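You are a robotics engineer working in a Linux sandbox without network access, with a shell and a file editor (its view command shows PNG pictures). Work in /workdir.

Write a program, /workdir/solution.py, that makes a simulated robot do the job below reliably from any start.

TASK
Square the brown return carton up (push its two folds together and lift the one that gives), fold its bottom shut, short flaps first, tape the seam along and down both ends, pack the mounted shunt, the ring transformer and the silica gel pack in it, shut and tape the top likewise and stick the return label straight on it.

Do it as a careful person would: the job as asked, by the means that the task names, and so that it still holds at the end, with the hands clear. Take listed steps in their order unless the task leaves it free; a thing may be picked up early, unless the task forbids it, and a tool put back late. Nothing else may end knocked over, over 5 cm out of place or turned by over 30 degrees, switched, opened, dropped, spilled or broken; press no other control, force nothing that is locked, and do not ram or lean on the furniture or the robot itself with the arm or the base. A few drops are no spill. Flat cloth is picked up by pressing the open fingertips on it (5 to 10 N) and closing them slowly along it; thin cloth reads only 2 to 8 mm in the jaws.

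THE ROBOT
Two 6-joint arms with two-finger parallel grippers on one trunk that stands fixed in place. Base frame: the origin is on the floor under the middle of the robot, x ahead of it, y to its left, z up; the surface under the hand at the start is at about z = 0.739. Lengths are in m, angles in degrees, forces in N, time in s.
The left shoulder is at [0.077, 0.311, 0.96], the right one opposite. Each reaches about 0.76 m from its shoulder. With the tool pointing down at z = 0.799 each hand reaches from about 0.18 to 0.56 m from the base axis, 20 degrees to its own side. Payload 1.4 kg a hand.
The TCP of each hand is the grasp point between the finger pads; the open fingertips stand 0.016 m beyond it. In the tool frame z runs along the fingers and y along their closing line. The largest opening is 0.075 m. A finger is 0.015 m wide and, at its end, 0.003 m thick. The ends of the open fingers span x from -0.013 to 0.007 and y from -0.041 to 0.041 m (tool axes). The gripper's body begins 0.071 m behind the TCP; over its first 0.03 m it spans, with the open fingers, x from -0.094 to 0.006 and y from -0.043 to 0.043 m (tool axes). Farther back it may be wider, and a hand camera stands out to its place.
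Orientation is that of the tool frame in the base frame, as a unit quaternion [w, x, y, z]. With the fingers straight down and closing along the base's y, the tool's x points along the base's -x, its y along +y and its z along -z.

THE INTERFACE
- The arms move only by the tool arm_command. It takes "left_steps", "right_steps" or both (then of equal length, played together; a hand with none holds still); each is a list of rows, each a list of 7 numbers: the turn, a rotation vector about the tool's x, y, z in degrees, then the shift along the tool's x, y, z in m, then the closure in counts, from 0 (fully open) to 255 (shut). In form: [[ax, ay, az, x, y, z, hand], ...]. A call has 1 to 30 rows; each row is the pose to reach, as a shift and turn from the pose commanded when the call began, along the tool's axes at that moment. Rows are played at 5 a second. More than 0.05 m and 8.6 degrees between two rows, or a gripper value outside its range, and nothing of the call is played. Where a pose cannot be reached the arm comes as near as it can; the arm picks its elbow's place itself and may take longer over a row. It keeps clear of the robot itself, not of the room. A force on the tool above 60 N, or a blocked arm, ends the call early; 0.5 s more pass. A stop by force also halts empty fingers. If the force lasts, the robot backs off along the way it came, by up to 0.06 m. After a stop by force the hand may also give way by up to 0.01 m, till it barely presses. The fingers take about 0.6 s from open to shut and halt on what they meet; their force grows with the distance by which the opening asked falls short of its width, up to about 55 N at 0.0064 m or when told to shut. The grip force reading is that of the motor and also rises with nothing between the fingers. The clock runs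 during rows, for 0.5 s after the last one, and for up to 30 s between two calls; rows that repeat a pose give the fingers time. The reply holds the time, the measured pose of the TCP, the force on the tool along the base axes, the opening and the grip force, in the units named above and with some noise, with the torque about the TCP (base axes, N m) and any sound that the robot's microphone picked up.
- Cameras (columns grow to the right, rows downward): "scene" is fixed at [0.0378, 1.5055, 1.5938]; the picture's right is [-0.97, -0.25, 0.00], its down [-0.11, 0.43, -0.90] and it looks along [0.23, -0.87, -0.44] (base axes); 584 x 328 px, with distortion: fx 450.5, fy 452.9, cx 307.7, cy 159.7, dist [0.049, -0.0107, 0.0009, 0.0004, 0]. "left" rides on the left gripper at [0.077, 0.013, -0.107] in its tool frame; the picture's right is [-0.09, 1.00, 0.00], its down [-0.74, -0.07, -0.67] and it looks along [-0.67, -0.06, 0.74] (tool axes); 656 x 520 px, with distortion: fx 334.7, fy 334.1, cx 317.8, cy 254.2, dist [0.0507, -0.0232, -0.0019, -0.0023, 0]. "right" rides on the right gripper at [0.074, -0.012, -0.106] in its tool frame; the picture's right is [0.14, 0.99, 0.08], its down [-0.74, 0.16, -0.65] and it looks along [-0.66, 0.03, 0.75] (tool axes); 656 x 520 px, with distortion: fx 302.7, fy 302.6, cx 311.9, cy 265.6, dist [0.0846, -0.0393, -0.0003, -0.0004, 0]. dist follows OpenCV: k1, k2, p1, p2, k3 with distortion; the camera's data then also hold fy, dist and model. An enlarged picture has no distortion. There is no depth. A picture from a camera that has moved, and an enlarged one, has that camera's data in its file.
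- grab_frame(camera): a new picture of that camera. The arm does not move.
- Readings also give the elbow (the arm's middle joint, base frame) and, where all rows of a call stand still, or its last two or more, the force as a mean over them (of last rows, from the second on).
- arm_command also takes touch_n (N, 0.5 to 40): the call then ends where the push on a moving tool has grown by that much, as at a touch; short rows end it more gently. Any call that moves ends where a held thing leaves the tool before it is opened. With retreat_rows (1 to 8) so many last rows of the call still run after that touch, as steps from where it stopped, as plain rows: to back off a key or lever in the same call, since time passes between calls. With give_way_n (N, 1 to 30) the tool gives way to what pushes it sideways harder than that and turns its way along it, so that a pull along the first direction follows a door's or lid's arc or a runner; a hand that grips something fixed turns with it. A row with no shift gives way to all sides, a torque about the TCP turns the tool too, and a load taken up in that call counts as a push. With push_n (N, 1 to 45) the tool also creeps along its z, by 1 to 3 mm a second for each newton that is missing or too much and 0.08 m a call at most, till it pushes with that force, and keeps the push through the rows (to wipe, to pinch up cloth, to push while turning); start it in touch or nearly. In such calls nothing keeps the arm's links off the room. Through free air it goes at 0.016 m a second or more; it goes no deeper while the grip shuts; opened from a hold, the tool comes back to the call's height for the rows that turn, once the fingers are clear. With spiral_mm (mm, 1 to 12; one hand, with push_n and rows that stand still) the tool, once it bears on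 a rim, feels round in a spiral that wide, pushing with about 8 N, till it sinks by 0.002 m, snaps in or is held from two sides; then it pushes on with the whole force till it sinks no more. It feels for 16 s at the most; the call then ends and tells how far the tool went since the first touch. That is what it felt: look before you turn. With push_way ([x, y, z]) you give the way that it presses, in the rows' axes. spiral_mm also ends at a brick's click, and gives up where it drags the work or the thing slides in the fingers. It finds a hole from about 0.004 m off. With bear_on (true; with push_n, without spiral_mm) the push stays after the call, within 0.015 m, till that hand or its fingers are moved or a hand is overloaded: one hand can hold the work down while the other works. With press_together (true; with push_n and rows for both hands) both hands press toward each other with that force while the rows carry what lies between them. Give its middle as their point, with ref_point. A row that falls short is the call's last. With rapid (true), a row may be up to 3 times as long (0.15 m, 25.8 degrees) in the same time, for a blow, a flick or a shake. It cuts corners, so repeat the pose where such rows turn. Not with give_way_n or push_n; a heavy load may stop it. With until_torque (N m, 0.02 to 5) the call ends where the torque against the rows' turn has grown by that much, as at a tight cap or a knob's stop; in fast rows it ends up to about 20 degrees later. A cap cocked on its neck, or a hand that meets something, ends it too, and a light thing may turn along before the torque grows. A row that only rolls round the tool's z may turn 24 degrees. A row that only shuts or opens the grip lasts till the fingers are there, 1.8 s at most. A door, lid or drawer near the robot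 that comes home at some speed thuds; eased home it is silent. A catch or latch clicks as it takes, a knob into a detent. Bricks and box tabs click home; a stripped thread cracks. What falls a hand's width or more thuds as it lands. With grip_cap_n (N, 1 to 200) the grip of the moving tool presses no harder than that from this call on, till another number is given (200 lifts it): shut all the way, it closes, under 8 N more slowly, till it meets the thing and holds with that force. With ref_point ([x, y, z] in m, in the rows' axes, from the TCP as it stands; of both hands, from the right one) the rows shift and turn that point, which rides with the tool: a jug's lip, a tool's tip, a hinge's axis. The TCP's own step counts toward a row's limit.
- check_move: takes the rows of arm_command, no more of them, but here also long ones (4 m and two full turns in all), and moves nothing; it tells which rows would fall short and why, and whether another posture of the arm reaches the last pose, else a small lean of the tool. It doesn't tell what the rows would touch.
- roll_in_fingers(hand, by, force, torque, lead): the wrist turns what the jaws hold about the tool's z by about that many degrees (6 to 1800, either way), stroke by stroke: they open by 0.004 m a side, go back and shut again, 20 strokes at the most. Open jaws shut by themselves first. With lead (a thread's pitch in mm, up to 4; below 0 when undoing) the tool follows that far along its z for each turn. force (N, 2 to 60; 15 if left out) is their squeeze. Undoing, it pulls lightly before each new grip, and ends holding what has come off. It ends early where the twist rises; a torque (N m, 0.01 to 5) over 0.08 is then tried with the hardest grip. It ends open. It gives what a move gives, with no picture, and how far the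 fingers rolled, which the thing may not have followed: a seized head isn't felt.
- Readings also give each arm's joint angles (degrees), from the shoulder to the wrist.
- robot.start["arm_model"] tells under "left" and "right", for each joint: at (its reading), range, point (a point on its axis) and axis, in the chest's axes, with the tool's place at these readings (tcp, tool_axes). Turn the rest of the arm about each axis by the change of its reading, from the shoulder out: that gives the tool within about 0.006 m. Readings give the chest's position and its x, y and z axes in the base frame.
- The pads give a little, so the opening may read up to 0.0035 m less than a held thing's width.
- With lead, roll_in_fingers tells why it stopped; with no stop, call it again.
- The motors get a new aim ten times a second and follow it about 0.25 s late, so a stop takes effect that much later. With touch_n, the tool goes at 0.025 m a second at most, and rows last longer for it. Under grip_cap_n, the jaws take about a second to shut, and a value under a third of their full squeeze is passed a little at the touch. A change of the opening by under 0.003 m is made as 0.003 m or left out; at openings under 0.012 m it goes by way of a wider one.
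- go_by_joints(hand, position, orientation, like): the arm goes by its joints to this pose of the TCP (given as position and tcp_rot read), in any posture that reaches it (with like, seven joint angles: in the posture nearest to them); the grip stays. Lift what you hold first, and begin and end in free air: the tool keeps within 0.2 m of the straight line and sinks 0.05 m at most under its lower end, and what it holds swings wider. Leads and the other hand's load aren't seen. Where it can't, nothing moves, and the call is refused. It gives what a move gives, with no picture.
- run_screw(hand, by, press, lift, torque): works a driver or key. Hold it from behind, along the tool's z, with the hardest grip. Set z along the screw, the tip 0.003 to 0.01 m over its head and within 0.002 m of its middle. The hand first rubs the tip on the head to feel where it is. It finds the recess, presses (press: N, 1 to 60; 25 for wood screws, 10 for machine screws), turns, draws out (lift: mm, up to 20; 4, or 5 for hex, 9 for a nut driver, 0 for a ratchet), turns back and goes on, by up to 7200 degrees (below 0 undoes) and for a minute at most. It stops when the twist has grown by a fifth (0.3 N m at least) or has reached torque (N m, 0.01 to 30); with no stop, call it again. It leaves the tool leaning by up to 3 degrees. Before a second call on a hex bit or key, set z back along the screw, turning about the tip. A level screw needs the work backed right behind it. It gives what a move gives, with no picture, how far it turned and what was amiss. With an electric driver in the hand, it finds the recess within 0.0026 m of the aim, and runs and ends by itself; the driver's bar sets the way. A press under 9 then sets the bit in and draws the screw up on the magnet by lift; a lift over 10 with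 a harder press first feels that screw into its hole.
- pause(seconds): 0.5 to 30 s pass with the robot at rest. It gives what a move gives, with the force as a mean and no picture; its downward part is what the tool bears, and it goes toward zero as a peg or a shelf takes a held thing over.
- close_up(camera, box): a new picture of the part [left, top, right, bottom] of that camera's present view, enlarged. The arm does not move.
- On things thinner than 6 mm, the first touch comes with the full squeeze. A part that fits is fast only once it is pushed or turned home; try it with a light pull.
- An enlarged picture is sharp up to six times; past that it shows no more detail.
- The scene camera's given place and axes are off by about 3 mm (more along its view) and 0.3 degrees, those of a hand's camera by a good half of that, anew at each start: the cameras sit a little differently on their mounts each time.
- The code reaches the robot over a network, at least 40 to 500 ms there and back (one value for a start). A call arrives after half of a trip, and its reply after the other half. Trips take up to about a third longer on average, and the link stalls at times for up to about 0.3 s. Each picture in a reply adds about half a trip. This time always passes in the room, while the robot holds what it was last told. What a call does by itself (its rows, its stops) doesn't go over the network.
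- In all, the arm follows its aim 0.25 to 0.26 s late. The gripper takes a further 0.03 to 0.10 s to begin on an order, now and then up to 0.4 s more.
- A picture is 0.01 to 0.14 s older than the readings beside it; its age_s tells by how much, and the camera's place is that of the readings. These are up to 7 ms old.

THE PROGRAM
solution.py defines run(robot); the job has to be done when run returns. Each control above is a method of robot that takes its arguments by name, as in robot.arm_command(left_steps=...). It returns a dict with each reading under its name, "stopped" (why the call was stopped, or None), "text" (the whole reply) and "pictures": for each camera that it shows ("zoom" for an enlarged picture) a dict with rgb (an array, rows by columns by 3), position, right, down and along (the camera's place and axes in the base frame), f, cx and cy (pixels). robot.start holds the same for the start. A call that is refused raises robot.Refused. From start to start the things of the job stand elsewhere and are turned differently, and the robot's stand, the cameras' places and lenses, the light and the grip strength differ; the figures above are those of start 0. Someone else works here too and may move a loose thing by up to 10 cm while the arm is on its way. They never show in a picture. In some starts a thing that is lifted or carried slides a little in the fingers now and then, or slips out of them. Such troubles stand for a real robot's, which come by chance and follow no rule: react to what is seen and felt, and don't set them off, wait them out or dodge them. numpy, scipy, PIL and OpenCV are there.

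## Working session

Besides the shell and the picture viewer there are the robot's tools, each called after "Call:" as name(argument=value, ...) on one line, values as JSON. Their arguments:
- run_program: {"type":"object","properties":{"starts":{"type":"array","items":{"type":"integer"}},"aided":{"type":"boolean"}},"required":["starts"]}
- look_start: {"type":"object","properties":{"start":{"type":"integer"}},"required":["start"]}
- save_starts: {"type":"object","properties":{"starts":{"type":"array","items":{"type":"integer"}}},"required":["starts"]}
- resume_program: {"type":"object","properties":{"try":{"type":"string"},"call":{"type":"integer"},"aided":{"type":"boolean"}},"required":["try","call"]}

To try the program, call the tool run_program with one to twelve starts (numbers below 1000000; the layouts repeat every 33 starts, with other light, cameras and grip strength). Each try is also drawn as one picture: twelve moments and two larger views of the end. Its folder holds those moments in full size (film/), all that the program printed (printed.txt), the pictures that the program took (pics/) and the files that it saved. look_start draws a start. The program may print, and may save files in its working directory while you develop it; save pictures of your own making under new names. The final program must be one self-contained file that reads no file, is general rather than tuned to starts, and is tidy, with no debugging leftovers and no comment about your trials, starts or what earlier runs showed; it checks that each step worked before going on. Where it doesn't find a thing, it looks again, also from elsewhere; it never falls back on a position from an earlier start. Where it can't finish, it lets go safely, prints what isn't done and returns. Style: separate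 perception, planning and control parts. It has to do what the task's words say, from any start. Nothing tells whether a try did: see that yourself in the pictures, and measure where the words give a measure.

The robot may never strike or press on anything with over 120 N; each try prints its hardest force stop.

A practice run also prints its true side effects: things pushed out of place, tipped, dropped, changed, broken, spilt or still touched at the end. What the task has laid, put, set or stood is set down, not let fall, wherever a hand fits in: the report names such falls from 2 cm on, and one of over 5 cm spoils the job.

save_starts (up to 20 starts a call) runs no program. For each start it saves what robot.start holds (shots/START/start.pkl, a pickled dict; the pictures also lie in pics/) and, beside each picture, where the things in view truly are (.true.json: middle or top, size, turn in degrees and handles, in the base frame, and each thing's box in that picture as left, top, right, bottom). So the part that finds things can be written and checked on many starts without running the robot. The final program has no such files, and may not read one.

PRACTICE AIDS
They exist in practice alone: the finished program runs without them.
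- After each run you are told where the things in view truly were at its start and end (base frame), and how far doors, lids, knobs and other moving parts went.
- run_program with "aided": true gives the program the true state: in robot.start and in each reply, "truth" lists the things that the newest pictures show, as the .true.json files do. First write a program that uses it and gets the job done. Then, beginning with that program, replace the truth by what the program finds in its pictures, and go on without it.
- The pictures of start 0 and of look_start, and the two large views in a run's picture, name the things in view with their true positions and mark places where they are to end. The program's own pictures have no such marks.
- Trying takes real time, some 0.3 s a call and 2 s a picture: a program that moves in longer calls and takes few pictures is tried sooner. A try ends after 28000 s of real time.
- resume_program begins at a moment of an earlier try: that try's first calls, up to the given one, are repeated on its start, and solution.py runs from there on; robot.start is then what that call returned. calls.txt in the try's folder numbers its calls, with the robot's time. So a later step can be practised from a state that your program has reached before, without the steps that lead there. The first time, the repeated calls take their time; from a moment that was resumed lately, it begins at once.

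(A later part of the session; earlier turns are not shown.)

```bash
cd /workdir && cat src/f_*.py
```

```text
# ======================================================================== planning: the moves of the job

DOWN = frame(-Z, x=-X)
ACROSS, ASLANT, PACKING = -90.0, -28.0, -126.0
TAPING_SHIFT = np.array([0.03, -0.04, 0])
LABEL_LANE = Boxes.between([-.06, -.2, -.075], [.06, 0, 0])


def tips(points, R, sink=0.003):
    """Tool poses whose fingertips reach a little beyond these points."""
    return Pose(points, R) * Pose(sink * Z - TIP)


def best_of(plans, what):
    """Of several (options, ...) the one with the best way."""
    plan = max(plans, key=lambda p: p[0].score[0])
    if plan[0].margins[0, 0] < -3:
        raise Failure('no arm can ' + what)
    return plan


def best_pair(options, enough=0.03):
    """For each hand the rank of the way that goes best with the other hand's."""
    _, right, left = options['right'].beside(options['left'], enough)
    return {'left': left, 'right': right}


class Grips:
    """The tool poses with which a thing can be taken. Askew jaws turn it as they close, to the pose `held`.

    The first `square` grips are not askew; the others repeat these in the same order."""

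    def __init__(self, thing):
        build = thing.build
        self.askew, lean, side, turn, shift = grid((0, -15, 15, -30, 30), range(-45, 31, 5), (0, 180), build.turns, build.shifts)
        spot = build.spot * thing.scale + vectors(shift, 0, 0.007 * np.abs(sind(lean)))
        self.held, self.taken = (tips(spot, rot(Z, side + turn + a) @ rot(Y, -lean) @ frame(-Z, x=X), 0) for a in (0, self.askew))
        self.opening, self.square = min(thing.width() + 0.035, FULL_OPENING), (self.askew == 0).sum()
        self.cost = np.abs(self.askew) / 20 + np.abs(lean) / 100 + np.abs(turn - turn.mean()) / 100 + 10 * np.abs(shift)
        self.possible = thing.width() / cosd(self.askew) + 0.03 * np.abs(sind(self.askew)) < self.opening - 0.008
        self.possible &= (self.askew == 0) | (len(build.turns) == 1)
        for poses, opening in ((self.taken, self.opening), (self.held, thing.width())):
            balls = gripper_balls(opening)
            self.possible &= (build.boxes[1:].distance(poses[:, None](balls[:, :3]) / thing.scale) - balls[:, 3]).min(1) > -0.003


def reach_options(cell, thing, poses, opening, cost=0.0):
    """Ways straight down to tool poses at the table."""
    return Options(cell.bot[thing.hand], Pose.row([poses + 0.07 * Z, poses]), cell.room(thing.name, 'table'),
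                   cell.table_box(), cost, opening, bare=0.03, keep=60, least=3)


def grip_scores(cell, thing, grips):
    """How good each grip is where the thing lies now."""
    scores = reach_options(cell, thing, thing.pose * grips.taken, grips.opening, grips.cost).scores
    return np.where(grips.possible & (scores + grips.cost > 2), scores, -np.inf)


def upright_scores(grips):
    return np.where(grips.possible & (grips.askew == 0) & (grips.held.R[:, 2, 2] < -0.9), 5 - grips.cost, -np.inf)


def work_zone(cell):
    """The room that the carton needs while it is stood up, turned and tipped."""
    return sum((Boxes(cell.spot + 0.02 * X, rot(Z, yaw), [.17, .075, .3]) for yaw in (0, 45, 90, 135)),
               Boxes(cell.spot + TAPING_SHIFT, rot(Z, ASLANT), [.19, .1, .3]))


def plan_parking(cell, thing, grips, now, wanted, zone):
    """A grip for now and a free place outside a zone from where one of the wanted grips can follow."""
    arm, balls = cell.bot[thing.hand], thing.balls()
    x, y, yaw = grid(np.arange(0.06, 0.46, 0.025), np.arange(-0.55, 0.54, 0.025), range(0, 360, 15))
    places = cell.desk * Pose(vectors(x, y, LOOKS[thing.name].level), rot(Z, yaw))
    places = places[norm((places.p - arm_base(thing.hand))[:, :2]) < 0.62]
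    centres = places[:, None](balls[:, :3])
    gap, spare = ((boxes.distance(centres) - balls[:, 3]).min(1) for boxes in (
        cell.room(thing.name, 'table') + zone, work_zone(cell) + LABEL_LANE.at(cell.things[LABEL].pose)))
    places, spare, gap = (a[gap > 0.008] for a in (places, spare, gap))
    if not len(gap) or not np.isfinite(wanted.max()):
        raise Failure('there is no free place for the ' + thing.name)

    def best_grips(scores):
        some = np.flatnonzero(np.isfinite(scores))
        some = some[np.argsort(-scores[some])]
        some = some[np.sort(np.unique(some % grips.square, return_index=True)[1])[:40]]
        margin = joint_margin(arm.model.joints(places[:, None] * grips.held[some] + 0.03 * Z))
        total = scores[some] + 2 * merit(margin, 25)
        return some[total.argmax(1)], total.max(1)

    (first, a), (second, b) = best_grips(now), best_grips(wanted)
    score = a + b + merit(gap, 0.04) + 2 * ramp(spare, -0.02, 0.01) - 2 * norm(places.p - thing.pose.p)
    few = np.argsort(-score)[:900]
    score = score[few] + sum(reach_options(cell, thing, places[few] * grips.held[k[few]], grips.opening).scores
                             for k in (first, second))
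    if not np.isfinite(score.max()):
        raise Failure('the %s cannot be set down within reach' % thing.name)
    return first[few[score.argmax()]], places[few[score.argmax()]]


def plan_putting(cell, thing):
    """A free place for a thing that is held."""
    grips = Grips(thing)
    same = np.where(norm(grips.held.p - thing.grip.p) + norm(grips.held.R - thing.grip.R).sum(1) < 1e-6, 0, -np.inf)
    return plan_parking(cell, thing, grips, same, same, work_zone(cell))[1]


def plan_return(cell, thing, grips):
    """How well each grip can lay a thing back about where it was found, and the place for each."""
    x, y, turn = grid((0, -.02, .02), (0, -.02, .02), (0, -18, 18))
    places = Pose(thing.home.p + vectors(x, y, 0), rot(Z, turn) @ thing.home.R)
    scores = np.array([grip_scores(cell, Thing(thing.name, place), grips)
                       - 100 * in_zone(Thing(thing.name, place), cell.room(thing.name, 'table')) for place in places])
    scores = np.where((grips.askew == 0) & (scores > -50), scores - (np.hypot(x, y) / 0.02 + np.abs(turn) / 18)[:, None], -np.inf)
    if not np.isfinite(scores.max()):
        raise Failure('the place of the %s cannot be reached' % thing.name)
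    return np.resize(scores.max(0)[:grips.square], len(grips.cost)), places[np.resize(scores.argmax(0)[:grips.square], len(grips.cost))]


def plan_retreat(cell, hand):
    """A pose a little way off from where a hand is, with as much room as can be had."""
    arm = cell.bot[hand]
    poses = arm.pose + 0.05 * unit(vectors(*grid((-1, 0, 1), (-1, 0, 1), (0.01, 1, 2))) - arm.pose.R[:, 2])
    q = arm.model.joints(poses)
    return poses[np.argmax(cell.space(hand).clearance(q) + np.minimum(joint_margin(q), 0))]


def plan_slide(cell, hand, name, top, shifts, costs, force):
    """A fingertip pressed on top of a thing slides it by one of some shifts."""
    k, lean, spin = grid(range(len(shifts)), range(0, 76, 5), range(0, 360, 30))
    tip, k = tips(top, rot(Z, heading(top - arm_base(hand))) @ rot(Y, -lean) @ DOWN @ rot(Z, spin)), k.astype(int)
    cell.bot[hand].carry(point=TIP)
    options = Options(cell.bot[hand], Pose.row([tip + 0.03 * Z, tip, tip + shifts[k], tip + shifts[k] + 0.04 * Z]), cell.room(name),
                      cost=np.array(costs)[k] + lean / 200, forces=np.outer([0, 1, 1, 0], -force * Z))
    return best_of([(options,)], 'reach the ' + name)[0].ways[0]


def plan_pull(cell, thing, force):
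    """A slide that brings a thing nearer, or into the open."""
    box, base = thing.boxes(), arm_base(thing.hand)
    shifts = 0.09 * rot(Z, np.arange(0, 360, 20)) @ X
    free = (cell.room(thing.name, 'table') + cell.off_table()).distance(box.C[0] + shifts)
    if free.max() <= 0.04:
        raise Failure('the %s is hemmed in' % thing.name)
    costs = 15 * np.abs(norm((box.C[0] + shifts - base)[:, :2]) - 0.36) - 2 * merit(free, 0.08)
    top = box.C[0] + box.H[0, 2] * Z - 0.012 * unit((thing.pose.p - base) * [1, 1, 0])
    return plan_slide(cell, thing.hand, thing.name, top, shifts[free > 0.04], costs[free > 0.04], force)


def squaring_margin(cell, carton):
    """Degrees that the arms have to spare for squaring the flat carton where it lies."""
    stop, lifter = plan_squaring(carton)
    ways = {'left': [stop, stop + 0.04 * Z], 'right': [lifter + 0.04 * Z] + fold_arc(carton, lifter, (2, 50, 100, 140))}
    return min(joint_margin(cell.bot[hand].model.joints(way)).min() for hand, way in ways.items())


def plan_flat_place(cell):
    """The flat carton where both hands can square it, with as little as possible in the way."""
    carton, plans = cell.carton, []
    for x, y, yaw in zip(*grid((0, 0.02), (0.03, 0.06, 0.09, 0.12), range(-105, -69, 5))):
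        target = Carton(Pose([cell.lying_spot[0] + x, y, carton.pose.p[2]], rot(Z, yaw)))
        zone = flat_zone(carton, target)
        cost = norm(target.middle - carton.middle) / 0.1 + carton.pose.angle_to(target.pose) / 40
        cost += sum((5 if t.name == LABEL else 1) * in_zone(t, zone) for t in cell.things.values())
        rim = target.panels.corners()
        cost += 100 * max(0, 0.005 - cell.desk.local(rim)[..., 0].min()) + 100 * max(0, 0.02 - cell.fixed.distance(rim).min())
        plans.append((cost - 5 * merit(squaring_margin(cell, target), 12), target))
    return min(plans, key=lambda p: p[0])[1]


def flat_zone(carton, target):
    """What the flat carton sweeps on its way, and the room for the hand that lifts its fold."""
    turn = wrap(heading(target.pose.R[:, 0]) - heading(carton.pose.R[:, 0]))
    sheet = Boxes.between([-.11, -.13, -.01], [.26, .13, .1]).at(carton.pose)
    return sum((sheet.at(carton.slide(carton.middle + s * (target.middle - carton.middle), s * turn))
                for s in np.linspace(0, 1, 9)), Boxes.between([.26, -.1, -.01], [.34, .05, .1]).at(target.pose))


def in_zone(thing, zone):
    boxes = thing.boxes()
    rims = np.linspace(boxes.corners(), np.roll(boxes.corners(), 3, 1), 7)
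    return zone.distance(rims).min() < 0.003


def plan_drag(cell, place, turn, force):
    """Ways for two fingertips that press on the flat carton's flaps and slide it."""
    carton, options = cell.carton, {}
    motions = [carton.slide(carton.middle + s * (place - carton.middle), s * turn) for s in np.linspace(0, 1, 5)]
    for hand in HANDS:
        x, y, lean, way, spin = grid((0.09, 0.13), (-0.09, 0.09), (0, 15, 30), range(0, 360, 60), range(0, 360, 45))
        tip = carton.pose * tips(vectors(0.075 - SIDE[hand] * x, y, 0.01), rot(Z, way) @ rot(Y, lean) @ rot(Z, spin) @ DOWN)
        ways = Pose.row([tip + 0.04 * Z] + [m * tip for m in motions] + [motions[-1] * tip + 0.04 * Z])
        cell.bot[hand].carry(point=TIP)
        options[hand] = Options(cell.bot[hand], ways, cell.room('carton', 'table'), cost=lean / 60 - 3 * x,
                                forces=np.outer([0, 1, 1, 1, 1, 1, 0], -force * Z))
    return {hand: options[hand].ways[rank] for hand, rank in best_pair(options).items()}


def plan_squaring(carton):
    """The left fingertip before the ledge of the lower flap, and the right one before the fold that gives."""
    pose = carton.pose
    stop = pose * tips([-.005, -.142, .0085], frame(cosd(59) * Y - sind(59) * Z, x=-X), 0)
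    axes = frame(-cosd(32) * X - sind(32) * Z, x=-Y)
    return stop, pose * tips([.27, -.028, .003], axes, 0) * Pose(np.sign(axes[2, 1]) * FULL_OPENING / 2 * Y)


def fold_arc(carton, lifter, angles):
    """The finger reaches under the fold, deepest at first, and goes round with it."""
    return [lifter + carton.pose.R @ [WIDTH * (cosd(a) - 1) - 0.013 - 0.008 * ramp(a, 60, 20), 0, WIDTH * (sind(a) - sind(2))]
            for a in angles]


def plan_stand_up(cell, end, yaws):
    """A pinch on the uppermost flap of the lying carton that rolls this end to the top."""
    carton, panels, plans = cell.carton, cell.carton.panels, []
    flap = 4 + 4 * end + panels.C[4 + 4 * end:8 + 4 * end, 2].argmax()
    inward = carton.pose.R[:, 1] * (1 - 2 * end)
    start = Pose(carton.middle, frame(Z, x=inward))
    local, shares = panels.at(start.inverse()), np.linspace(0, 1, 8)
    spin, dip, slant, along = grid((0, 180), (0, 10, 20), range(-60, 61, 15), (-.03, 0, .03))
    pinches = [Pose(local.C[flap] + vectors(-.018, along, 0),
                    rot(Z, slant) @ rot(Y, dip * max(0, 1 - 3 * s)) @ frame(X, y=Z) @ rot(Z, spin)) for s in shares]
    for hand, yaw in itertools.product(HANDS, yaws):
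        turn = wrap(yaw - heading(inward) - 90 * (flap % 2 == 0), 180)
        way = [carton.slide(start.p + s * (cell.spot - start.p), turn * s * s) * start * Pose(R=rot(Y, 90 * s)) for s in shares]
        way = [w + (cell.table + 0.015 * (0 < s < 1) - local.at(w).corners()[..., 2].min()) * Z for w, s in zip(way, shares)]
        tool = [w * pinch for w, pinch in zip(way, pinches)]
        cost = dip / 60 + np.abs(slant) / 240 + 8 * np.abs(along) + abs(yaw - yaws[0]) / 100
        options = Options(cell.bot[hand], Pose.row([tool[0] - 0.045 * inward] + tool + [tool[-1] + 0.045 * Z]),
                          cell.room('carton'), cost=cost, opening=0.04)
        plans.append((options, hand, way[-1] * start.inverse()))
    options, hand, motion = best_of(plans, 'stand the carton up')
    return hand, options.ways[0], motion


def flap_pinches(carton, side, alongs):
    """Tool poses that pinch a standing flap from above, their lean and place along it, and the other panels."""
    flap = 4 + 4 * carton.upper_end + side
    up = carton.panels.R[flap, :, 1] * (2 * carton.upper_end - 1)
    right = np.cross(Z, carton.outward(side))
    spin, lean, along = grid((0, 180), range(-60, 61, 10), alongs)
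    across = np.cross(up, right)
    poses = Pose(carton.panels.C[flap] + 0.018 * up + np.outer(along, right), rot(across, lean) @ frame(-up, y=across) @ rot(Z, spin))
    return poses, lean, along, carton.panels[np.arange(12) != flap]


def plan_turn(cell, place, yaw, lift):
    """A pinch on a standing long flap that takes the carton to a place and heading."""
    carton, plans = cell.carton, []
    turn = wrap(yaw - heading(carton.pose.R[:, 0]), 180)
    motions = [carton.slide(carton.middle + s * (place - carton.middle), s * turn) for s in np.linspace(0, 1, 5)]
    for hand, side in itertools.product(HANDS, carton.standing_sides()):
        pinch, lean, along, others = flap_pinches(carton, side, (-.06, -.03, 0, .03, .06))
        ways = Pose.row([pinch + 0.045 * Z, pinch] + [m * pinch + lift * Z for m in motions] + [motions[-1] * pinch + z * Z for z in (0, 0.045)])
        plans.append((Options(cell.bot[hand], ways, cell.room('carton'), [others] * 2 + [others.at(m) for m in motions + motions[-1:] * 2],
                              np.abs(lean) / 200 + 3 * np.abs(along), 0.04, bare=0), hand))
    options, hand = best_of(plans, 'turn the carton')
    return hand, options.ways[0], motions[-1]


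class Push:
    """Fingertips that fold one of the upper flaps inward, as far as `last` degrees.

    While the flap is still steep, one of them stands farther off by `spread`, which keeps the walls square."""

    def __init__(self, carton, side, last, opening, spread=np.zeros(3), run_up=0.03):
        self.hinge, self.out = carton.panels.C[side] + HALF_HEIGHT[side % 2] * Z, carton.outward(side)
        self.first, self.last, self.opening, self.spread = carton.upper_flaps()[side], last, opening, spread
        self.inset, self.downward = (0, 0) if side % 2 else (0.012, 32)
        if opening:
            spin, *self.leans, tilt = grid((0, 180), range(-10, 61, 5), range(-25, 50, 5), [0])
        else:
            spin, *self.leans, tilt = grid(range(0, 360, 30), range(0, 51, 10), range(0, 41, 10), range(-45, 46, 15))
        self.axes = rot(self.out, tilt) @ frame(-Z, x=self.out) @ rot(Z, spin)
        self.carton, self.side, self.run_up = carton, side, run_up

    def normal(self, angle):
        return sind(angle) * Z + cosd(angle) * self.out

    def step(self, angle, force=0.0, force_angle=0.0, gap=0.006):
        point = self.hinge + (0.06 - self.inset * angle / 90) * self.normal(angle + 90) + gap * self.normal(angle)
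        lean, spread = self.leans[0] + (self.leans[1] - self.leans[0]) * angle / self.last, self.spread * ramp(angle, 60, 20)
        return Step(tips(point + spread / 3, rot(np.cross(Z, self.out), lean) @ self.axes), closure(self.opening + norm(spread)),
                    -force * self.normal(max(force_angle, self.downward)))

    def stages(self):
        angles = np.linspace(self.first, self.last, 6)
        return [self.first, *angles], [self.step(self.first, gap=self.run_up)] + [self.step(a, 6.5, a) for a in angles]

    def options(self, cell, hand):
        angles, steps = self.stages()
        cell.bot[hand].carry(point=TIP)
        return Options(cell.bot[hand], Pose.row([s.pose for s in steps]), cell.room('carton'),
                       [self.carton.folded([self.side], a).panels for a in angles], np.abs(np.subtract(*self.leans)) / 200,
                       self.opening + norm(self.spread), np.array([s.force for s in steps]))

    def choose(self, index):
        self.axes, self.leans = self.axes[index], [lean[index] for lean in self.leans]

    def read(self, arm, drift):
        """The flap's angle, and how far from its hinge the fingertips are."""
        line = arm.pose(TIP - 0.003 * Z) - self.hinge - drift
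        inward, up = -line @ self.out, line[2]
        radius = max(np.hypot(inward, up), 0.01)
        return wrap(np.degrees(np.arctan2(inward, up) + np.arcsin(0.006 / radius)) - 90) + 90, radius


def plan_short_flap(cell, side):
    """The hand that folds a short flap, its push, and the other hand's pinch on the near long flap."""
    carton = cell.carton
    hand, near = 'left' if carton.outward(side)[1] > 0 else 'right', carton.side(-X, (0, 2))
    push = Push(carton.squared(near), side, 145 if cell.packed else 152, 0.045,
                0.03 * carton.outward(near) * (carton.upper_flaps()[4 - side] < 70), 0.03 + 0.11 * abs(cosd(carton.opening)))
    pinch, lean, along, others = flap_pinches(carton, near, SIDE[hand] * np.array([.05, .07, .085]))
    options = {hand: push.options(cell, hand), OTHER[hand]: Options(
        cell.bot[OTHER[hand]], Pose.row([pinch + 0.045 * Z] + [pinch] * 6), cell.room('carton'), others,
        np.abs(SIDE[hand] * lean - 45) / 60 - 10 * np.abs(along), 0.04, [-s.force * [1, 1, 0] for s in push.stages()[1]], bare=0)}
    ranks = best_pair(options)
    push.choose(options[hand].index[ranks[hand]])
    return hand, push, options[OTHER[hand]].ways[ranks[OTHER[hand]]]


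LONG_FLAP_OPENINGS = {'left': 0, 'right': FULL_OPENING}


def plan_long_flap(cell, side):
    """The hand that folds a long flap, its push, and the other hand's way to back the opposite wall.

    If the flap on that wall is folded already, the other hand presses on it instead."""
    carton, out = cell.carton, -cell.carton.outward(side)
    hand, folded = 'left' if out @ carton.lid(ASLANT).R[:, 1] < 0 else 'right', carton.upper_flaps()[2 - side] > 40
    push, press = Push(carton, side, 93, LONG_FLAP_OPENINGS[hand]), -10.0 * folded * Z
    opening, arm = LONG_FLAP_OPENINGS[OTHER[hand]], cell.bot[OTHER[hand]]
    spin, lean, tilt = grid((0, 180), range(10, 71, 5), [0]) if opening else grid(range(0, 360, 30), range(10, 61, 10), range(-45, 46, 15))
    pose = tips(carton.panels.C[2 - side] + HALF_HEIGHT[0] * Z + (0.012 * Z - 0.02 * out if folded else 0.005 * out - 0.012 * Z),
                rot(np.cross(Z, out), lean) @ rot(out, tilt) @ frame(-Z, x=out) @ rot(Z, spin))
    arm.carry(point=TIP)
    options = {hand: push.options(cell, hand), arm.hand: Options(
        arm, Pose.row([pose + 0.03 * unit(out + 2 * folded * Z)] + [pose] * 6), cell.room('carton'), carton.panels,
        np.abs(lean - 35) / 100, opening, [press - s.force * [1, 1, 0] for s in push.stages()[1]], bare=0.025)}
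    ranks = best_pair(options)
    push.choose(options[hand].index[ranks[hand]])
    way = options[arm.hand].ways[ranks[arm.hand]]
    return hand, push, (way[0], way[1], Step(way[1], force=press))


def seam_of(carton):
    """The middle of the shut seam, with x the way the tape is laid."""
    return carton.lid(ASLANT + 180) + CARD / 2 * Z


def plan_hold(cell, opening, force):
    """The left fingers come down astride the seam and hold both long flaps."""
    seam = seam_of(cell.carton)
    lean, spin = grid((26, 32, 38), (0, 180))
    ways = Pose.row([seam * tips([0.04, 0, z], rot(Y, lean) @ DOWN @ rot(Z, spin)) for z in (0.078, 0.033, 0.002)])
    options = Options(cell.bot['left'], ways, cell.room('carton'), cost=np.abs(lean - 32) / 30, opening=opening,
                      forces=np.outer([0, .5, 1], -force * Z))
    return best_of([(options,)], 'hold the flaps down')[0].ways[0]


def gun_at(x, z, tilt):
    """The gun in the seam's frame with its roller at a point; at tilt 0 its nose points down."""
    return Pose([x, 0, z], rot(Y, float(tilt)) @ np.column_stack([-Z, -X, Y])) * Pose(-ROLLER)


FAR_TILT, TAPE_DOWN = 48, 0.057


def taping_scores(grips):
    """The gun is held with the hand's camera toward its nose and the fingers leaning a little that way."""
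    lean = np.degrees(np.arcsin(grips.held.R[:, 0, 2]))
    fit = (grips.askew == 0) & (grips.held.R[:, 0, 0] > 0) & (np.abs(lean - 10) < 6)
    return np.where(fit, 5 - np.abs(lean - 10) / 8, -np.inf)


def plan_steady(cell, seam, grip, force):
    """Where the left fingertip holds the carton, on the laid tape and clear of the gun."""
    stages = [(.098, .012, 20), (.104, .017, 36), (.136, .018, FAR_TILT), (.126, -.016, FAR_TILT), (.126, -TAPE_DOWN, 30)]
    pushes = np.array([[0, 0, -6], [0, 0, 0], [0, 0, 0], [-6, 0, 0], [-6, 0, 0]]) @ seam.R.T
    gun = seam * Pose.row([gun_at(*stage) for stage in stages]) * grip
    x, y, way, dip, spin = grid((-.07, -.055, -.04), (-.008, -.02), range(70, 151, 8), range(25, 56, 5), range(0, 360, 20))
    tip = seam * tips(vectors(x, y, .003), rot(Z, way) @ rot(Y, 90 + dip) @ rot(Z, spin))
    options = {'right': Options(cell.bot['right'], gun[None], cell.room('carton'), opening=0.022, forces=pushes),
               'left': Options(cell.bot['left'], Pose.row([tip + 0.04 * Z] + [tip] * 4), cell.room('carton'), cell.carton.panels,
                               -30 * y - dip / 60, forces=np.outer([0, 1, 1, 1, 1], -force * Z) - pushes * [1, 1, 0], bare=0.02, keep=1200)}
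    return tip[options['left'].index[best_pair(options, 0.06)['left']]]


def plan_tip_over(cell, force):
    """Two finger pads take the long walls near a top corner and tip the carton over its far short edge.

    Gives each hand's way and pad, the direction from the right pad to the left one, and the carton's motion."""
    carton = cell.carton
    start = Pose(carton.middle, carton.lid(ASLANT).R)
    local, left = carton.panels.at(start.inverse()), start.R[:, 1]
    shares = np.array([0, 0, .17, .33, .5, .67, .83, 1, 1])
    gaps = np.array([.025, 0, 0, 0, 0, 0, 0, 0, .025])
    edge = np.array([LENGTH / 2 + CARD, 0, cell.table - start.p[2]])
    way = [start * (Pose().turned(rot(Y, 90 * s), edge) - 0.2 * min(1.7 * s, 1) * X) for s in shares]
    tilt, roll, lag, finger = grid((40, 50, 60, 70), range(-100, 21, 10), (0, 15, 30, 45), (1, -1))
    pads, options = TIP + np.outer(finger, Y) * FULL_OPENING / 2, {}
    for hand, s in SIDE.items():
        ways = Pose.row([w * Pose([-.09, s * (.091 + gap), .034], rot(Y, roll + lag * ramp(share, .17, .67) - 90 * share)
                                  @ rot(X, -s * tilt) @ frame(-Z, y=s * Y) @ rot(Z, 90 - 90 * finger)) * Pose(-pads)
                         for w, gap, share in zip(way, gaps, shares)])
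        cell.bot[hand].carry(point=TIP)
        options[hand] = Options(cell.bot[hand], ways, cell.room('carton'), [local.at(w) for w in way], -lag / 150,
                                FULL_OPENING, np.outer(gaps == 0, -s * force * left), bare=0)
    plans = {hand: (options[hand].ways[rank] - 0.012 * SIDE[hand] * left, pads[options[hand].index[rank]])
             for hand, rank in best_pair(options).items()}
    return plans, left, way[-1] * start.inverse()


def carton_walls(cell):
    return cell.carton.panels[[0, 1, 2, 3, 8, 9, 10, 11]]


def carton_floor(cell):
    return cell.carton.lid(ACROSS) - (HALF_HEIGHT[0] + HALF_HEIGHT[1] - CARD / 2) * Z


SLOTS = {SHUNT: (-.035, .05), RING: (.07, -.012), SILICA: (-.015, -.02)}


def plan_packing(cell, thing, grips):
    """How well each grip can put a thing into the carton, near its slot and beside the others, and the tool's pose."""
    floor, balls, slot = carton_floor(cell), thing.balls(), SLOTS[thing.name]
    x, y, lean, roll, yaw = grid(np.linspace(-.025, .025, 11), np.linspace(0, -.024, 7) * np.sign(slot[1]),
                                 range(5, 31, 5), (0, 6, 12, 18), (0, 180))
    tools = floor * tips(vectors(slot[0] + x, slot[1] + y, .012), rot(X, roll) @ rot(Z, yaw) @ frame(-Z, x=X) @ rot(Y, lean), 0)
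    options = Options(cell.bot[thing.hand], Pose.row([tools + 0.215 * Z, tools]), cell.room('carton', 'table', thing.name),
                      carton_walls(cell), roll / 36 + np.abs(y) / 0.015, thing.width() + 0.01, keep=len(x) // 12)
    tools = tools[options.index][:, None]
    places = tools * grips.held[:grips.square].inverse()
    rise = floor.p[2] - places[:, :, None](thing.build.boxes.corners().reshape(-1, 3) * thing.scale)[..., 2].min(2)
    beside = (cell.contents().distance(places[:, :, None](balls[:, :3])) - balls[:, 3]).min(2)
    pitch = np.abs(places.R[..., 2] @ floor.R[:, 0])
    scores = options.score[:, None] + 2 * merit(beside + 0.003, 0.012) - 10 * pitch - np.abs(floor.local(places.p)[..., 0] - slot[0]) / 0.03
    scores = np.where((pitch < 0.2) & grips.possible[:grips.square] & (options.margins[:, :1] > 3), scores, -np.inf)
    k = np.arange(len(grips.cost)) % grips.square
    best = scores.argmax(0)[k]
    return scores[best, k], tools[best, 0] + np.outer(rise[best, k], Z)


def plan_descent(cell, hand, pose, opening):
    """A way down into the carton that keeps as far from its walls as can be."""
    balls = np.vstack([gripper_balls(opening), cell.bot[hand].load_balls])
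    x, y = grid(*[np.linspace(-.036, .036, 25)] * 2)
    way = [pose]
    for height in (0.02, 0.045, 0.075, 0.11, 0.15, 0.215):
        poses = pose + vectors(x, y, height)
        q = cell.bot[hand].model.joints(poses)
        centres, radii = arm_balls(cell.bot[hand].model, q, balls)
        gap = np.minimum(((carton_walls(cell) + cell.contents()).distance(centres) - radii).min(1), 0.02)
        way.append(poses[np.argmax(gap + np.minimum(joint_margin(q), 4) - 0.15 * norm((poses.p - way[-1].p)[:, :2]))])
    return way[::-1]


class LabelPlan:
    """A pinch on the label's overhang with which it can be peeled off and laid along one of the top flaps."""

    def __init__(self, cell, label):
        arm = cell.bot[label.hand]
        first, skew, self.dip, self.slant, self.spin, side, turn = grid(
            range(0, 51, 10), (-15, 0, 15), (35, 45, 55), range(-50, 51, 10), (0, 180), (1, -1), (90, -90))
        self.place = seam_of(cell.carton) * Pose(vectors(0, 0.031 * side, 0), rot(Z, turn))
        self.pinch = self.tool(first, 0, 0.016 * sind(first), skew)
        at = label.pose * self.pinch
        peel = Options(arm, Pose.row([at * Pose(-0.04 * Z), at, at + 0.1 * Z]), cell.room(LABEL), label.boxes(),
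                       np.abs(first - 20) / 80 + np.abs(self.slant) / 100 + np.abs(skew) / 40, 0.03, keep=len(first))
        lay = Options(arm, Pose.row(self.laying() + [self.parting(*stage) for stage in self.PARTING]), cell.room('carton'),
                      cell.carton.panels, self.dip / 80, 0.012, keep=len(first))
        scores = peel.scores + lay.scores
        if not np.isfinite(scores.max()):
            raise Failure('the label cannot be taken to the carton')
        for name in ('dip', 'slant', 'spin', 'place', 'pinch'):
            setattr(self, name, getattr(self, name)[scores.argmax()])

    def tool(self, dip, y, z, skew=0.0):
        axes = rot(Z, skew) @ rot(X, -dip) @ rot(Z, self.slant - skew) @ frame(Y, y=Z) @ rot(Z, self.spin)
        return tips(vectors(0, y - 0.043, z), axes, 0)

    def balls(self):
        """Balls that fill the label as it hangs from the fingers, in the tool frame."""
        x, y = grid((-0.022, 0.022), (-0.02, 0.01, 0.04))
        return np.column_stack([self.tool(0.0, 0, 0).local(vectors(x, y, 0)), 0.016 + 0 * x])

    def laying(self):
        """The free end comes down first."""
        y, z = 0.1 - 0.1 * cosd(self.dip + 10), 0.1 * sind(self.dip + 10)
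        return [self.place * self.tool(self.dip, *at) for at in ((y, z + 0.025), (y, z), (0.009, 0.04), (0.002, 0.018))]

    PARTING = ((85, 0.012, 0.018, 0), (95, 0.045, 0.012, 0.035), (105, 0.045, 0, 0.035), (105, 0.045, 0, FULL_OPENING))

    def parting(self, dip, y, z, opening):
        """The finger on the printed side is at this point, while the one on the glue draws off."""
        return self.place * self.tool(float(dip), y, z) * Pose(np.multiply.outer(-cosd(self.spin) * opening / 2, Y))


def plan_dabs(cell, place, force):
    """Fingertip presses along the label, between two poses above its ends."""
    plans = []
    for hand in HANDS:
        lean, way, spin = grid((0, 15, 30), range(0, 360, 60), range(0, 360, 45))
        dabs = [place * tips([0, y, 0.003], rot(Z, way) @ rot(Y, lean) @ rot(Z, spin) @ DOWN) for y in np.linspace(0.048, -0.048, 7)]
        ways = Pose.row([dabs[0] + 0.04 * Z] + dabs + [dabs[-1] + 0.04 * Z])
        plans.append((Options(cell.bot[hand], ways, cell.room('carton'), cost=lean / 50, forces=-force * Z), hand))
    options, hand = best_of(plans, 'press the label on')
    return hand, options.ways[0]
```

```bash
cd /workdir && cat src/g_*.py src/h_*.py
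```

```text
# ======================================================================== control: soft arms in true coordinates

JOINT_BIAS = np.array([0, .1, .14, 0, 0, 0])
OPEN, SHUT = 0, 255


def friction_band(q):
    """Degrees by which each joint trails its command; friction grows with the weight that a joint bears."""
    reach = 0.26 * (sind(q[1]) + cosd(q[1] + q[2] - 104)) + 0.1 * sind(q[1] + q[2] + q[3])
    return np.array([.34, .55 + 1.4 * abs(reach), .74, .5 + .7 * abs(sind(q[1] + q[2] + q[3])), .68, .6])


def closure(opening):
    return int(np.clip(round(255 * (1 - opening / FULL_OPENING)), 0, 255))


class Step:
    """A tool pose to reach, with the closure and the force that the tool is to exert there (None: as before)."""

    def __init__(self, pose, grip=None, force=None):
        self.pose, self.grip, self.force = pose, grip, force


class Arm:
    """One arm's state: its readings, the pose it was told, and the true pose and force that this aims at."""

    def __init__(self, hand, model, reply):
        self.hand, self.model, self.q, self.drag = hand, model, None, np.zeros(6)
        self.read(reply)
        self.told, self.aim, self.grip = read_pose(reply, hand), self.q, closure(self.opening)
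        self.force, self.spring = np.zeros(3), np.zeros(6)
        self.bearing, self.adrift, self.idle, self.squeeze = False, True, True, 200
        self.carry()

    def carry(self, balls=np.zeros((0, 4)), weight=0.0, middle=np.zeros(3), point=np.zeros(3)):
        """Note what the hand holds: its shape, weight and middle, and the point that it works with (tool frame)."""
        self.load_balls, self.weight, self.middle, self.point = balls, weight, middle, point

    def halt(self, told):
        """A stop of either arm takes the tension out of both."""
        self.told, self.aim, self.force, self.spring, self.adrift = told, self.q, np.zeros(3), np.zeros(6), True

    def read(self, reply):
        pose = read_pose(reply, self.hand)
        before, self.q = self.q, inverse(self.hand, pose.p, pose.R)
        if before is not None:
            self.drag = np.where(np.abs(self.q - before) > 0.3, np.sign(self.q - before), self.drag)
        self.opening, self.felt = reply[self.hand + '_grip_width'], np.array(reply[self.hand + '_force'])

    @property
    def pose(self):
        return self.model.tool(self.q)

    @property
    def goal(self):
        return self.model.tool(self.aim)

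    def told_joints(self):
        return inverse(self.hand, self.told.p, self.told.R)

    def tool_balls(self):
        return np.vstack([gripper_balls(self.opening), self.load_balls])

    def balls(self):
        centres, radii = arm_balls(self.model, self.q[None], self.tool_balls())
        return centres[0], radii

    def twist(self, q, force, point):
        """How far the joints' springs are wound up by a force at a point of the tool."""
        p, R, points, axes = self.model.chain(q)
        torque = (np.cross((p + R @ point)[..., None, :] - points, force[..., None, :]) * axes).sum(-1)
        return np.degrees(torque / JOINT_STIFFNESS)

    def exerted(self):
        """The force that the joints' springs put on the working point."""
        per_newton = self.twist(np.tile(self.q, (3, 1)), np.eye(3), self.point).T
        wound = self.told_joints() - self.q + JOINT_BIAS - self.twist(self.q, self.weight * Z, self.middle)
        band = friction_band(self.q)
        return np.linalg.lstsq(per_newton / band[:, None], wound / band - self.drag, rcond=None)[0]

    def sample(self, steps, counts):
        """Joint angles, closures and forces of the rows that lead through these steps."""
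        poses, grips, forces, pose, grip, force = [], [], [], self.goal, self.grip, self.force
        for step, count in zip(steps, counts):
            grip = grip if step.grip is None else step.grip
            new_force = force if step.force is None else np.asarray(step.force, float)
            for share in np.arange(1, count + 1) / count:
                poses.append(pose.towards(step.pose, share))
                grips.append(grip)
                forces.append(force + share * (new_force - force))
            pose, force = step.pose, new_force
        q = self.model.joints(poses)
        if np.any((q < JOINT_LOW) | (q > JOINT_HIGH)):
            raise Failure('a pose is out of the %s arm\'s reach' % self.hand)
        return q, grips, np.array(forces)

    def lead(self, q, forces):
        """Joint angles to ask for, so that the arm gets to q against its friction and exerts these forces."""
        springs = self.twist(q, forces, self.point) + self.twist(q, self.weight * Z, self.middle)
        at = self.aim if self.bearing else self.q
        slack = np.clip(self.told_joints() - self.spring - at + JOINT_BIAS, -friction_band(at), friction_band(at))
        asked = []
        for target in q:
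            moves = np.abs(target - at) > 0.12
            slack = np.where(moves, friction_band(target) * np.sign(target - at), 0.75 * slack)
            at = np.where(moves, target, at)
            asked.append(at + slack - JOINT_BIAS)
        return np.clip(asked + springs, JOINT_LOW + 0.3, JOINT_HIGH - 0.3), springs


class Control:
    """Moves the arms and takes pictures."""

    def __init__(self, robot):
        self.robot, self.calibration = robot, Calibration(robot.start)
        self.arms = {h: Arm(h, self.calibration.arms[h], robot.start) for h in HANDS}
        self.hues, self.sounds = {}, ''

    def __getitem__(self, hand):
        return self.arms[hand]

    def _take(self, reply):
        for arm in self.arms.values():
            arm.read(reply)
        self.sounds += str(reply.get('heard', ''))
        return reply

    def _rows(self, asked, grips):
        """Tool poses for these joint angles, with more rows put in where a step would be too long."""
        rows, last = {h: [] for h in asked}, {h: self[h].told for h in asked}
        poses = {h: [Pose(p, R) for p, R in zip(*forward(h, q)[:2])] for h, q in asked.items()}
        for k in range(len(next(iter(asked.values())))):
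            parts = 1 + int(max(max(norm(poses[h][k].p - last[h].p) / 0.048, last[h].angle_to(poses[h][k]) / 8.3)
                                for h in asked))
            for h in asked:
                rows[h] += [(last[h].towards(poses[h][k], (j + 1) / parts), grips[h][k], k) for j in range(parts)]
                last[h] = poses[h][k]
        return rows

    def _play(self, plans, hold=1, **options):
        """Play rows of (joint angles, closures, forces) for one or both hands. Tells whether they ran to the end."""
        asked, springs, grips = {}, {}, {}
        for h, (q, grip, force) in plans.items():
            asked[h], springs[h] = self[h].lead(q, force)
            grips[h] = grip
        rows = {h: r + r[-1:] * hold for h, r in self._rows(asked, grips).items()}
        for first in range(0, len(next(iter(rows.values()))), 30):
            part = {h: r[first:first + 30] for h, r in rows.items()}
            steps = {h + '_steps': [[*map(float, turn_vector(self[h].told.R.T @ pose.R)),
                                     *map(float, self[h].told.local(pose.p)), int(grip)] for pose, grip, _ in r]
                     for h, r in part.items()}
            before = {h: read_pose_of(arm) for h, arm in self.arms.items()}
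            reply = self._take(self.robot.arm_command(**steps, **options))
            short = re.search(r'(\w+) hand out of reach\D*(\d+)', reply['text'])
            for h, r in part.items():
                arm, last = self[h], r[int(short.group(2)) - 1 if short else -1]
                arm.told, arm.grip, k = self._stop_place(arm, r, reply) if reply['stopped'] else last
                arm.aim, arm.force, arm.spring = plans[h][0][k], plans[h][2][k], springs[h][k]
            if reply['stopped']:
                for h, arm in self.arms.items():
                    arm.halt(arm.told if h in part else before[h])
                if 'touch_n' in options:
                    return False
                raise Failure('a move was stopped: ' + reply['stopped'])
            if short:
                self[short.group(1)].adrift = True
                raise Failure('the %s arm fell short' % short.group(1))
        return True

    @staticmethod
    def _stop_place(arm, rows, reply):
        """After a stop the robot keeps the point of the rows' line that is nearest to where the tool is."""
        found = re.search(r'row (\d+)', reply['stopped'])
        played = rows[:int(found.group(1))] if found else rows
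        if 'the measured one' in reply['stopped']:
            return (read_pose(reply, arm.hand), *played[-1][1:])
        at, options = read_pose(reply, arm.hand).p, []
        for before, (pose, grip, k) in zip([arm.told] + [row[0] for row in played], played):
            line = pose.p - before.p
            share = np.clip((at - before.p) @ line / (line @ line + 1e-12), 0, 1)
            options.append((before.towards(pose, share), grip, k))
        return min(options[::-1], key=lambda option: norm(option[0].p - at))

    def move(self, ways, pace=0.015, hold=1, **options):
        """Move in straight lines, `pace` metres a row. `ways` gives each hand equally many poses or steps."""
        ways = {h: [s if isinstance(s, Step) else Step(s) for s in way] for h, way in ways.items()}
        counts = []
        for h, way in ways.items():
            poses = [self[h].goal] + [s.pose for s in way]
            forces = list(itertools.accumulate([s.force for s in way], lambda a, b: a if b is None else b,
                                               initial=self[h].force))
            counts.append([max(norm(b.p - a.p) / pace, a.angle_to(b) / min(6, 300 * pace), norm(np.subtract(g, f)) / 2, 1)
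                           for a, b, f, g in zip(poses, poses[1:], forces, forces[1:])])
        counts = np.ceil(np.max(counts, 0) - 1e-6).astype(int)
        return self._play({h: self[h].sample(way, counts) for h, way in ways.items()}, hold, **options)

    def go(self, hand, *way, **options):
        return self.move({hand: way}, **options)

    def settle(self, hand, pose=None, within=0.0015, tries=3):
        """Go to a pose in free air and correct what is left."""
        pose = pose or self[hand].goal
        for _ in range(tries):
            if norm(self[hand].pose.p - pose.p) < within and norm(self[hand].goal.p - pose.p) < within:
                break
            self.go(hand, pose, pace=0.006)

    def touch(self, hand, way, distance, force=3.0):
        """Move along a direction until the tool meets something. Tells whether it did."""
        start = self[hand].goal
        self.go(hand, start + 0.005 * way, pace=0.003, hold=0)
        return not self.go(hand, start + distance * way, pace=0.004, hold=0, touch_n=force)

    def follow(self, hand, way):
        """Go along a way given by joint angles."""
        rows = []
        for a, b in zip(way, way[1:]):
            line = forward(hand, np.linspace(a, b, 9))
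            length = norm(np.diff(line[0], axis=0)).sum()
            count = int(max(length / 0.036, norm(b - a) / 7.5)) + 1
            rows += list(np.linspace(a, b, count + 1)[1:])
        before = rows[-2] if len(rows) > 1 else way[0]
        rows[-1:] = [before + share * (rows[-1] - before) for share in (0.55, 0.87, 1)]
        arm = self[hand]
        arm.bearing = False
        self.anchor(hand)
        self._play({hand: (np.array(rows), [arm.grip] * len(rows), np.tile(arm.force, (len(rows), 1)))})
        self.anchor(hand)

    def anchor(self, hand):
        """Make the commanded pose exactly known again, in free air. Where the robot refuses, it is left for later."""
        arm = self[hand]
        if arm.adrift:
            x, y, z, w = (float(c) for c in Rotation.from_matrix(arm.told.R).as_quat())
            with contextlib.suppress(self.robot.Refused):
                self._take(self.robot.go_by_joints(hand=hand, position=[float(c) for c in arm.told.p], orientation=[w, x, y, z]))
                arm.adrift = False

    def grip(self, hand, value, squeeze=200):
        """Set the closure, and the most newtons that the fingers may press with. Gives their opening."""
        arm = self[hand]
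        if (value, squeeze) != (arm.grip, arm.squeeze):
            options = {} if squeeze == arm.squeeze else {'grip_cap_n': squeeze}
            arm.grip, arm.squeeze = value, squeeze
            self._take(self.robot.arm_command(**{hand + '_steps': [[0.0] * 6 + [int(value)]] * 3}, **options))
        return arm.opening

    def pause(self, seconds=0.5):
        self._take(self.robot.pause(seconds=seconds))

    def look(self, camera, box=None):
        """A new picture, or an enlarged part of one, with the robot's own parts marked as hidden."""
        if box is None:
            picture = self.robot.grab_frame(camera=camera)['pictures'][camera]
        else:
            picture = self.robot.close_up(camera=camera, box=[int(c) for c in box])['pictures']['zoom']
        return self.view(camera, picture, box is not None)

    def view(self, camera, picture, enlarged=False):
        joints, given = None, camera_pose(picture)
        if camera == 'scene':
            pose = self.calibration.camera(camera) * self.calibration.scene_given.inverse() * given
        else:
            arm = self[camera]
            tool = read_pose_of(arm) if enlarged else given * arm.model.mount.inverse()
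            joints = inverse(camera, tool.p, tool.R)
            pose = self.calibration.camera(camera, joints) * (tool * arm.model.mount).inverse() * given
        view = View(camera, picture, pose, joints)
        for hand, arm in self.arms.items():
            if hand == camera:
                for hull in gripper_hulls(arm.opening):
                    view.hide(arm.model.tool(joints)(hull))
            else:
                view.hide_balls(*arm.balls())
        view.balance(*self.hues.get(camera, ()))
        return view


def read_pose_of(arm):
    return Pose(*forward(arm.hand, arm.q)[:2])


# ======================================================================== control: getting about and looking round

UNSEEN = (Boxes.between([.2, -1, 0], [1.2, 1, .8]) + Boxes.between([.68, -1, 0], [1.2, 1, 1.03])
          + Boxes.between([.15, -1, 0], [1.2, -.5, 2]))


class Workcell:
    """The robot, with what it knows of the things around it."""

    def __init__(self, robot):
        self.bot, self.things, self.carton, self.packed = Control(robot), {}, None, {}
        self.table, self.fixed, self.doubts = 0.74, UNSEEN, []
        self.desk = self.half_width = self.spot = self.lying_spot = None

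    def lay_out(self, desk, half_width, leaflet):
        """Note the table, what stands beside and on it, and the spots where the carton is worked on."""
        self.desk, self.half_width = desk, half_width
        sides = Boxes.between([-.2, -2, -1], [1, -half_width - .01, 2]) + Boxes.between([.3, half_width, -1], [1, 2, 2])
        self.fixed = sides.at(desk) + LEAFLET.at(leaflet)
        edge = desk.p @ desk.R[:, 0] / desk.R[0, 0]
        self.spot, self.lying_spot = (np.array([x + max(0, edge - 0.33), 0, self.table]) for x in (0.43, 0.47))

    def table_box(self):
        return Boxes.between([-1, -2, 0], [2, 2, self.table])

    def off_table(self):
        return (Boxes.between([-1, -2, -1], [0, 2, 1]) + Boxes.between([-1, self.half_width, -1], [1, 2, 1])).at(self.desk)

    def contents(self):
        return sum(self.packed.values(), Boxes()).at(self.carton.pose)

    def room(self, *ignore):
        parts = {name: thing.boxes() for name, thing in self.things.items() if thing.grip is None}
        parts.update(table=self.table_box(), carton=self.carton.panels if self.carton else Boxes())
        return sum((boxes for name, boxes in parts.items() if name not in ignore), self.fixed)

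    def space(self, hand, *ignore, alone=False):
        arm = self.bot[hand]
        return Space(arm.model, arm.tool_balls(), self.room(*ignore), None if alone else self.bot[OTHER[hand]].balls())

    def travel(self, hand, pose, *ignore):
        """Take the tool to a pose by a free way. The other arm makes room if it is idle."""
        arm, other = self.bot[hand], self.bot[OTHER[hand]]
        goal = arm.model.joints([pose])[0]
        if joint_margin(goal) < -6:
            raise Failure('a pose is out of the %s arm\'s reach' % hand)
        arm.idle = False
        line = arm_balls(arm.model, np.linspace(arm.q, goal, 12)[2:], arm.tool_balls())
        if other.idle and ball_gaps(line, other.balls()).min() < 0.06:
            self.rest(other.hand)
        self.bot.follow(hand, self.space(hand, *ignore).find_way(arm.q, goal))

    def rest(self, *hands):
        for hand in hands:
            pose = Pose([0.25, 0.37 * SIDE[hand], 1.04], DOWN)
            if norm(self.bot[hand].goal.p - pose.p) > 0.01:
                self.travel(hand, pose)
            self.bot[hand].idle = True

    def outlooks(self, hand, target, distances, lowest, tilts):
        """Joint angles at which this hand's camera has a free view of a point, its lines of sight and their tilts."""
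        model, other = self.bot[hand].model, self.bot[OTHER[hand]]
        limits = np.transpose([(0, 360), (lowest, 90), distances, (0, 360), tilts])
        around, up, far, spin, tilt = np.random.default_rng(1).uniform(*limits, (5000, 5)).T
        toward = rot(Z, around) @ rot(Y, -up)
        lines = far[:, None] * toward[..., 0]
        q = model.joints(Pose(target + lines, toward @ frame(-X, x=Y) @ rot(Z, spin) @ rot(X, -tilt)) * model.mount.inverse())
        good = np.flatnonzero(joint_margin(q) > 6)
        good = good[self.space(hand, alone=other.idle).clearance(q[good]) > 0.04]
        if self.carton and norm((target - self.carton.middle)[:2]) > 0.15:
            good = good[self.carton.panels.distance(target + np.linspace(0.2 * lines[good], lines[good], 12)).min(0) > 0.04]
        if not len(good):
            raise Failure('the %s camera cannot get a view' % hand)
        return q[good], lines[good], tilt[good]

    def watch(self, hand, target, distance, way=Z):
        """A picture of a point, taken as nearly as is handy from this distance and direction."""
        arm = self.bot[hand]
        q, lines, tilt = self.outlooks(hand, target, (0.85 * distance, 1.3 * distance), 25, (14, 25))
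        fitness = unit(lines) @ unit(way) - np.abs(norm(lines) - distance) + tilt / 150 - norm(q - arm.q) / 1500
        self.travel(hand, arm.model.tool(q[fitness.argmax()]))
        arm.idle = True
        return self.bot.look(hand)

    def find_flat(self):
        """Look for the flat carton, from one side after the other."""
        near = np.array([0.45, 0.03, self.table])
        for hand, way in itertools.product(HANDS, (Z, Z - 0.5 * X, Z + 0.5 * Y)):
            self.rest(OTHER[hand])
            view = self.watch(hand, near, 0.47, way)
            pose = find_flat_carton(view, self.table, near)
            if pose is not None:
                self.carton = Carton(pose)
                return
            card = view.on_plane(np.argwhere(view.card * view.free > 0.8)[::9, ::-1], self.table)
            card = card[norm(card - near) < 0.35]
            near = np.median(card, 0) if len(card) > 200 else near
        raise Failure('the carton was not found')

    def calibrate(self, count=7):
        """Find the arms' and cameras' errors from pictures of the flat carton in many postures. Gives those pictures."""
        calibration, views = self.bot.calibration, []
        calibration.sightings = []
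        for hand in HANDS:
            self.rest(OTHER[hand])
            views.append(self.watch(hand, self.carton.middle, 0.47))
            self.bot.hues[hand] = views[-1].grey, views[-1].tint
            q = self.outlooks(hand, self.carton.middle, (0.3, 0.4), 35, (12, 18))[0]
            chosen, good = [int(np.argmin(norm(q - self.bot[hand].q)))], 0
            while len(chosen) < count:
                chosen.append(int(np.argmax(norm((q[:, None] - q[chosen]) * [2, 1.5, 1.5, 1, 1, .6]).min(1))))
            while chosen:
                k = chosen.pop(np.argmin(norm(q[chosen] - self.bot[hand].q)))
                self.travel(hand, self.bot[hand].model.tool(q[k]))
                views.append(self.bot.look(hand))
                spread, reaches = ([.008] * 3 + [2] * 3, (35, 10, 4)) if good else ([.015] * 3 + [4] * 3, (60, 15, 4))
                if calibration.sight(views[-1], self.carton.pose, spread, reaches):
                    pose, misfit = calibration.solve(self.carton.pose)
                    self.carton, good = Carton(pose), good + 1
            if good < count - 2 or misfit.max() > 8:
                raise Failure('the pictures of the flat carton disagree')
        self.table = self.carton.pose.p[2] - CARD / 2
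        for view in views:
            view.pose = calibration.camera(view.camera, view.joints)
        return views

    def survey(self):
        """Find the carton, the robot's own errors, the table and all loose things."""
        for hand in HANDS:
            self.bot.anchor(hand)
            self.bot.grip(hand, SHUT)
        self.things, self.carton, self.bot.hues, self.fixed = {}, None, {}, UNSEEN
        self.find_flat()
        views = self.calibrate()
        for hand in ('right', 'left'):
            views += [self.watch(hand, self.carton.middle * [0, 1, 1] + [x, y * SIDE[hand], 0], 0.42)
                      for x, y in ((0.58, 0.3), (0.46, 0.45))]
            self.rest(hand)
        desk, half_width = find_table(views, np.array([*self.carton.middle[:2], self.table]))
        self.lay_out(desk, half_width, find_leaflet(views, desk))
        for name in (GUN, LABEL) + GOODS:
            self.things[name] = self.search(name, views)

    def search(self, name, views=()):
        """Find a thing on its side of the table, with more pictures from elsewhere as long as it doesn't show."""
        hand, views = BUILDS[name].hand, list(views)
        middle, taken = self.desk([0.25, 0.33 * SIDE[hand], 0]), self.room(name, 'table')
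        for x, y in ((0, 0), (0.1, -0.15), (0.1, 0.12), (-0.1, 0.12), (-0.1, -0.15)):
            sighting = find_thing(name, views, self.table, middle, 0.36, taken)
            near = sighting.pose.p if sighting else middle + [x, y * SIDE[hand], 0]
            views.append(self.watch(hand, near, 0.3))
            sighting = find_thing(name, views[-1:], self.table, near, 0.03 if sighting else 0.25, taken)
            if sighting:
                return Thing(name, sighting.pose, sighting.scale)
        raise Failure('the %s was not found' % name)

    def see(self, thing):
        """Find a thing anew."""
        view = self.watch(thing.hand, thing.pose.p, 0.32)
        sighting = find_thing(thing.name, [view], self.table, thing.pose.p, 0.14, self.room(thing.name, 'table'))
        thing.pose, thing.lost = (sighting or self.search(thing.name)).pose, False

    def glance(self, thing):
        """Tell from where the hand is whether a thing still lies in its place, and note that more exactly."""
        sighting = confirm_thing(thing, self.bot.look(thing.hand))
        if sighting is None or norm(sighting.pose.p - thing.pose.p) > 0.02 or sighting.pose.angle_to(thing.pose) > 15:
            return False
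        thing.pose = sighting.pose
        return True

    def carton_view(self, hand):
        target = np.array([*self.carton.middle[:2], self.carton.panels.corners()[..., 2].max() - 0.05])
        return self.watch(hand, target, 0.42, [-0.25, 0.65 * SIDE[hand], 0.72])

    def see_carton(self):
        """Fit the carton's state to new pictures, and give those. It may have slid, or be in one of the states in `doubts`."""
        views = [self.carton_view(hand) for hand in HANDS]
        carton, fit = fit_carton(views, self.carton)
        if fit.share < 0.65:
            guesses = [search_carton(views, guess, 0.12, range(-45, 46, 9)) for guess in [self.carton] + self.doubts]
            carton, fit = max([(carton, fit)] + [fit_carton(views, guess) for guess in guesses], key=lambda f: f[1].share)
        if carton.upper_end is not None and carton.upper_flaps()[::2].min() < 75:
            guess = search_flaps(views, carton)
            if guess is not carton:
                carton, fit = fit_carton(views, guess, 0.005)
        if fit.share < 0.45:
            raise Failure('the carton was not found')
        self.carton, self.doubts = carton, []
        return views

    def expect(self, carton):
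        """Look at the carton after work that should have left it in this state."""
        self.carton, self.doubts = carton, [self.carton] + [doubt for doubt in self.doubts if doubt is not carton]
        return self.see_carton()

    def check_carton(self, hand):
        """Make sure from where a hand is that the carton is still in its place."""
        carton, fit = fit_carton([self.bot.look(hand)], self.carton, 0.008, 2.0, 3.0)
        if fit.count > 30 and (fit.share < 0.35 or norm(carton.middle - self.carton.middle) > 0.015):
            raise Failure('the carton has moved')
```

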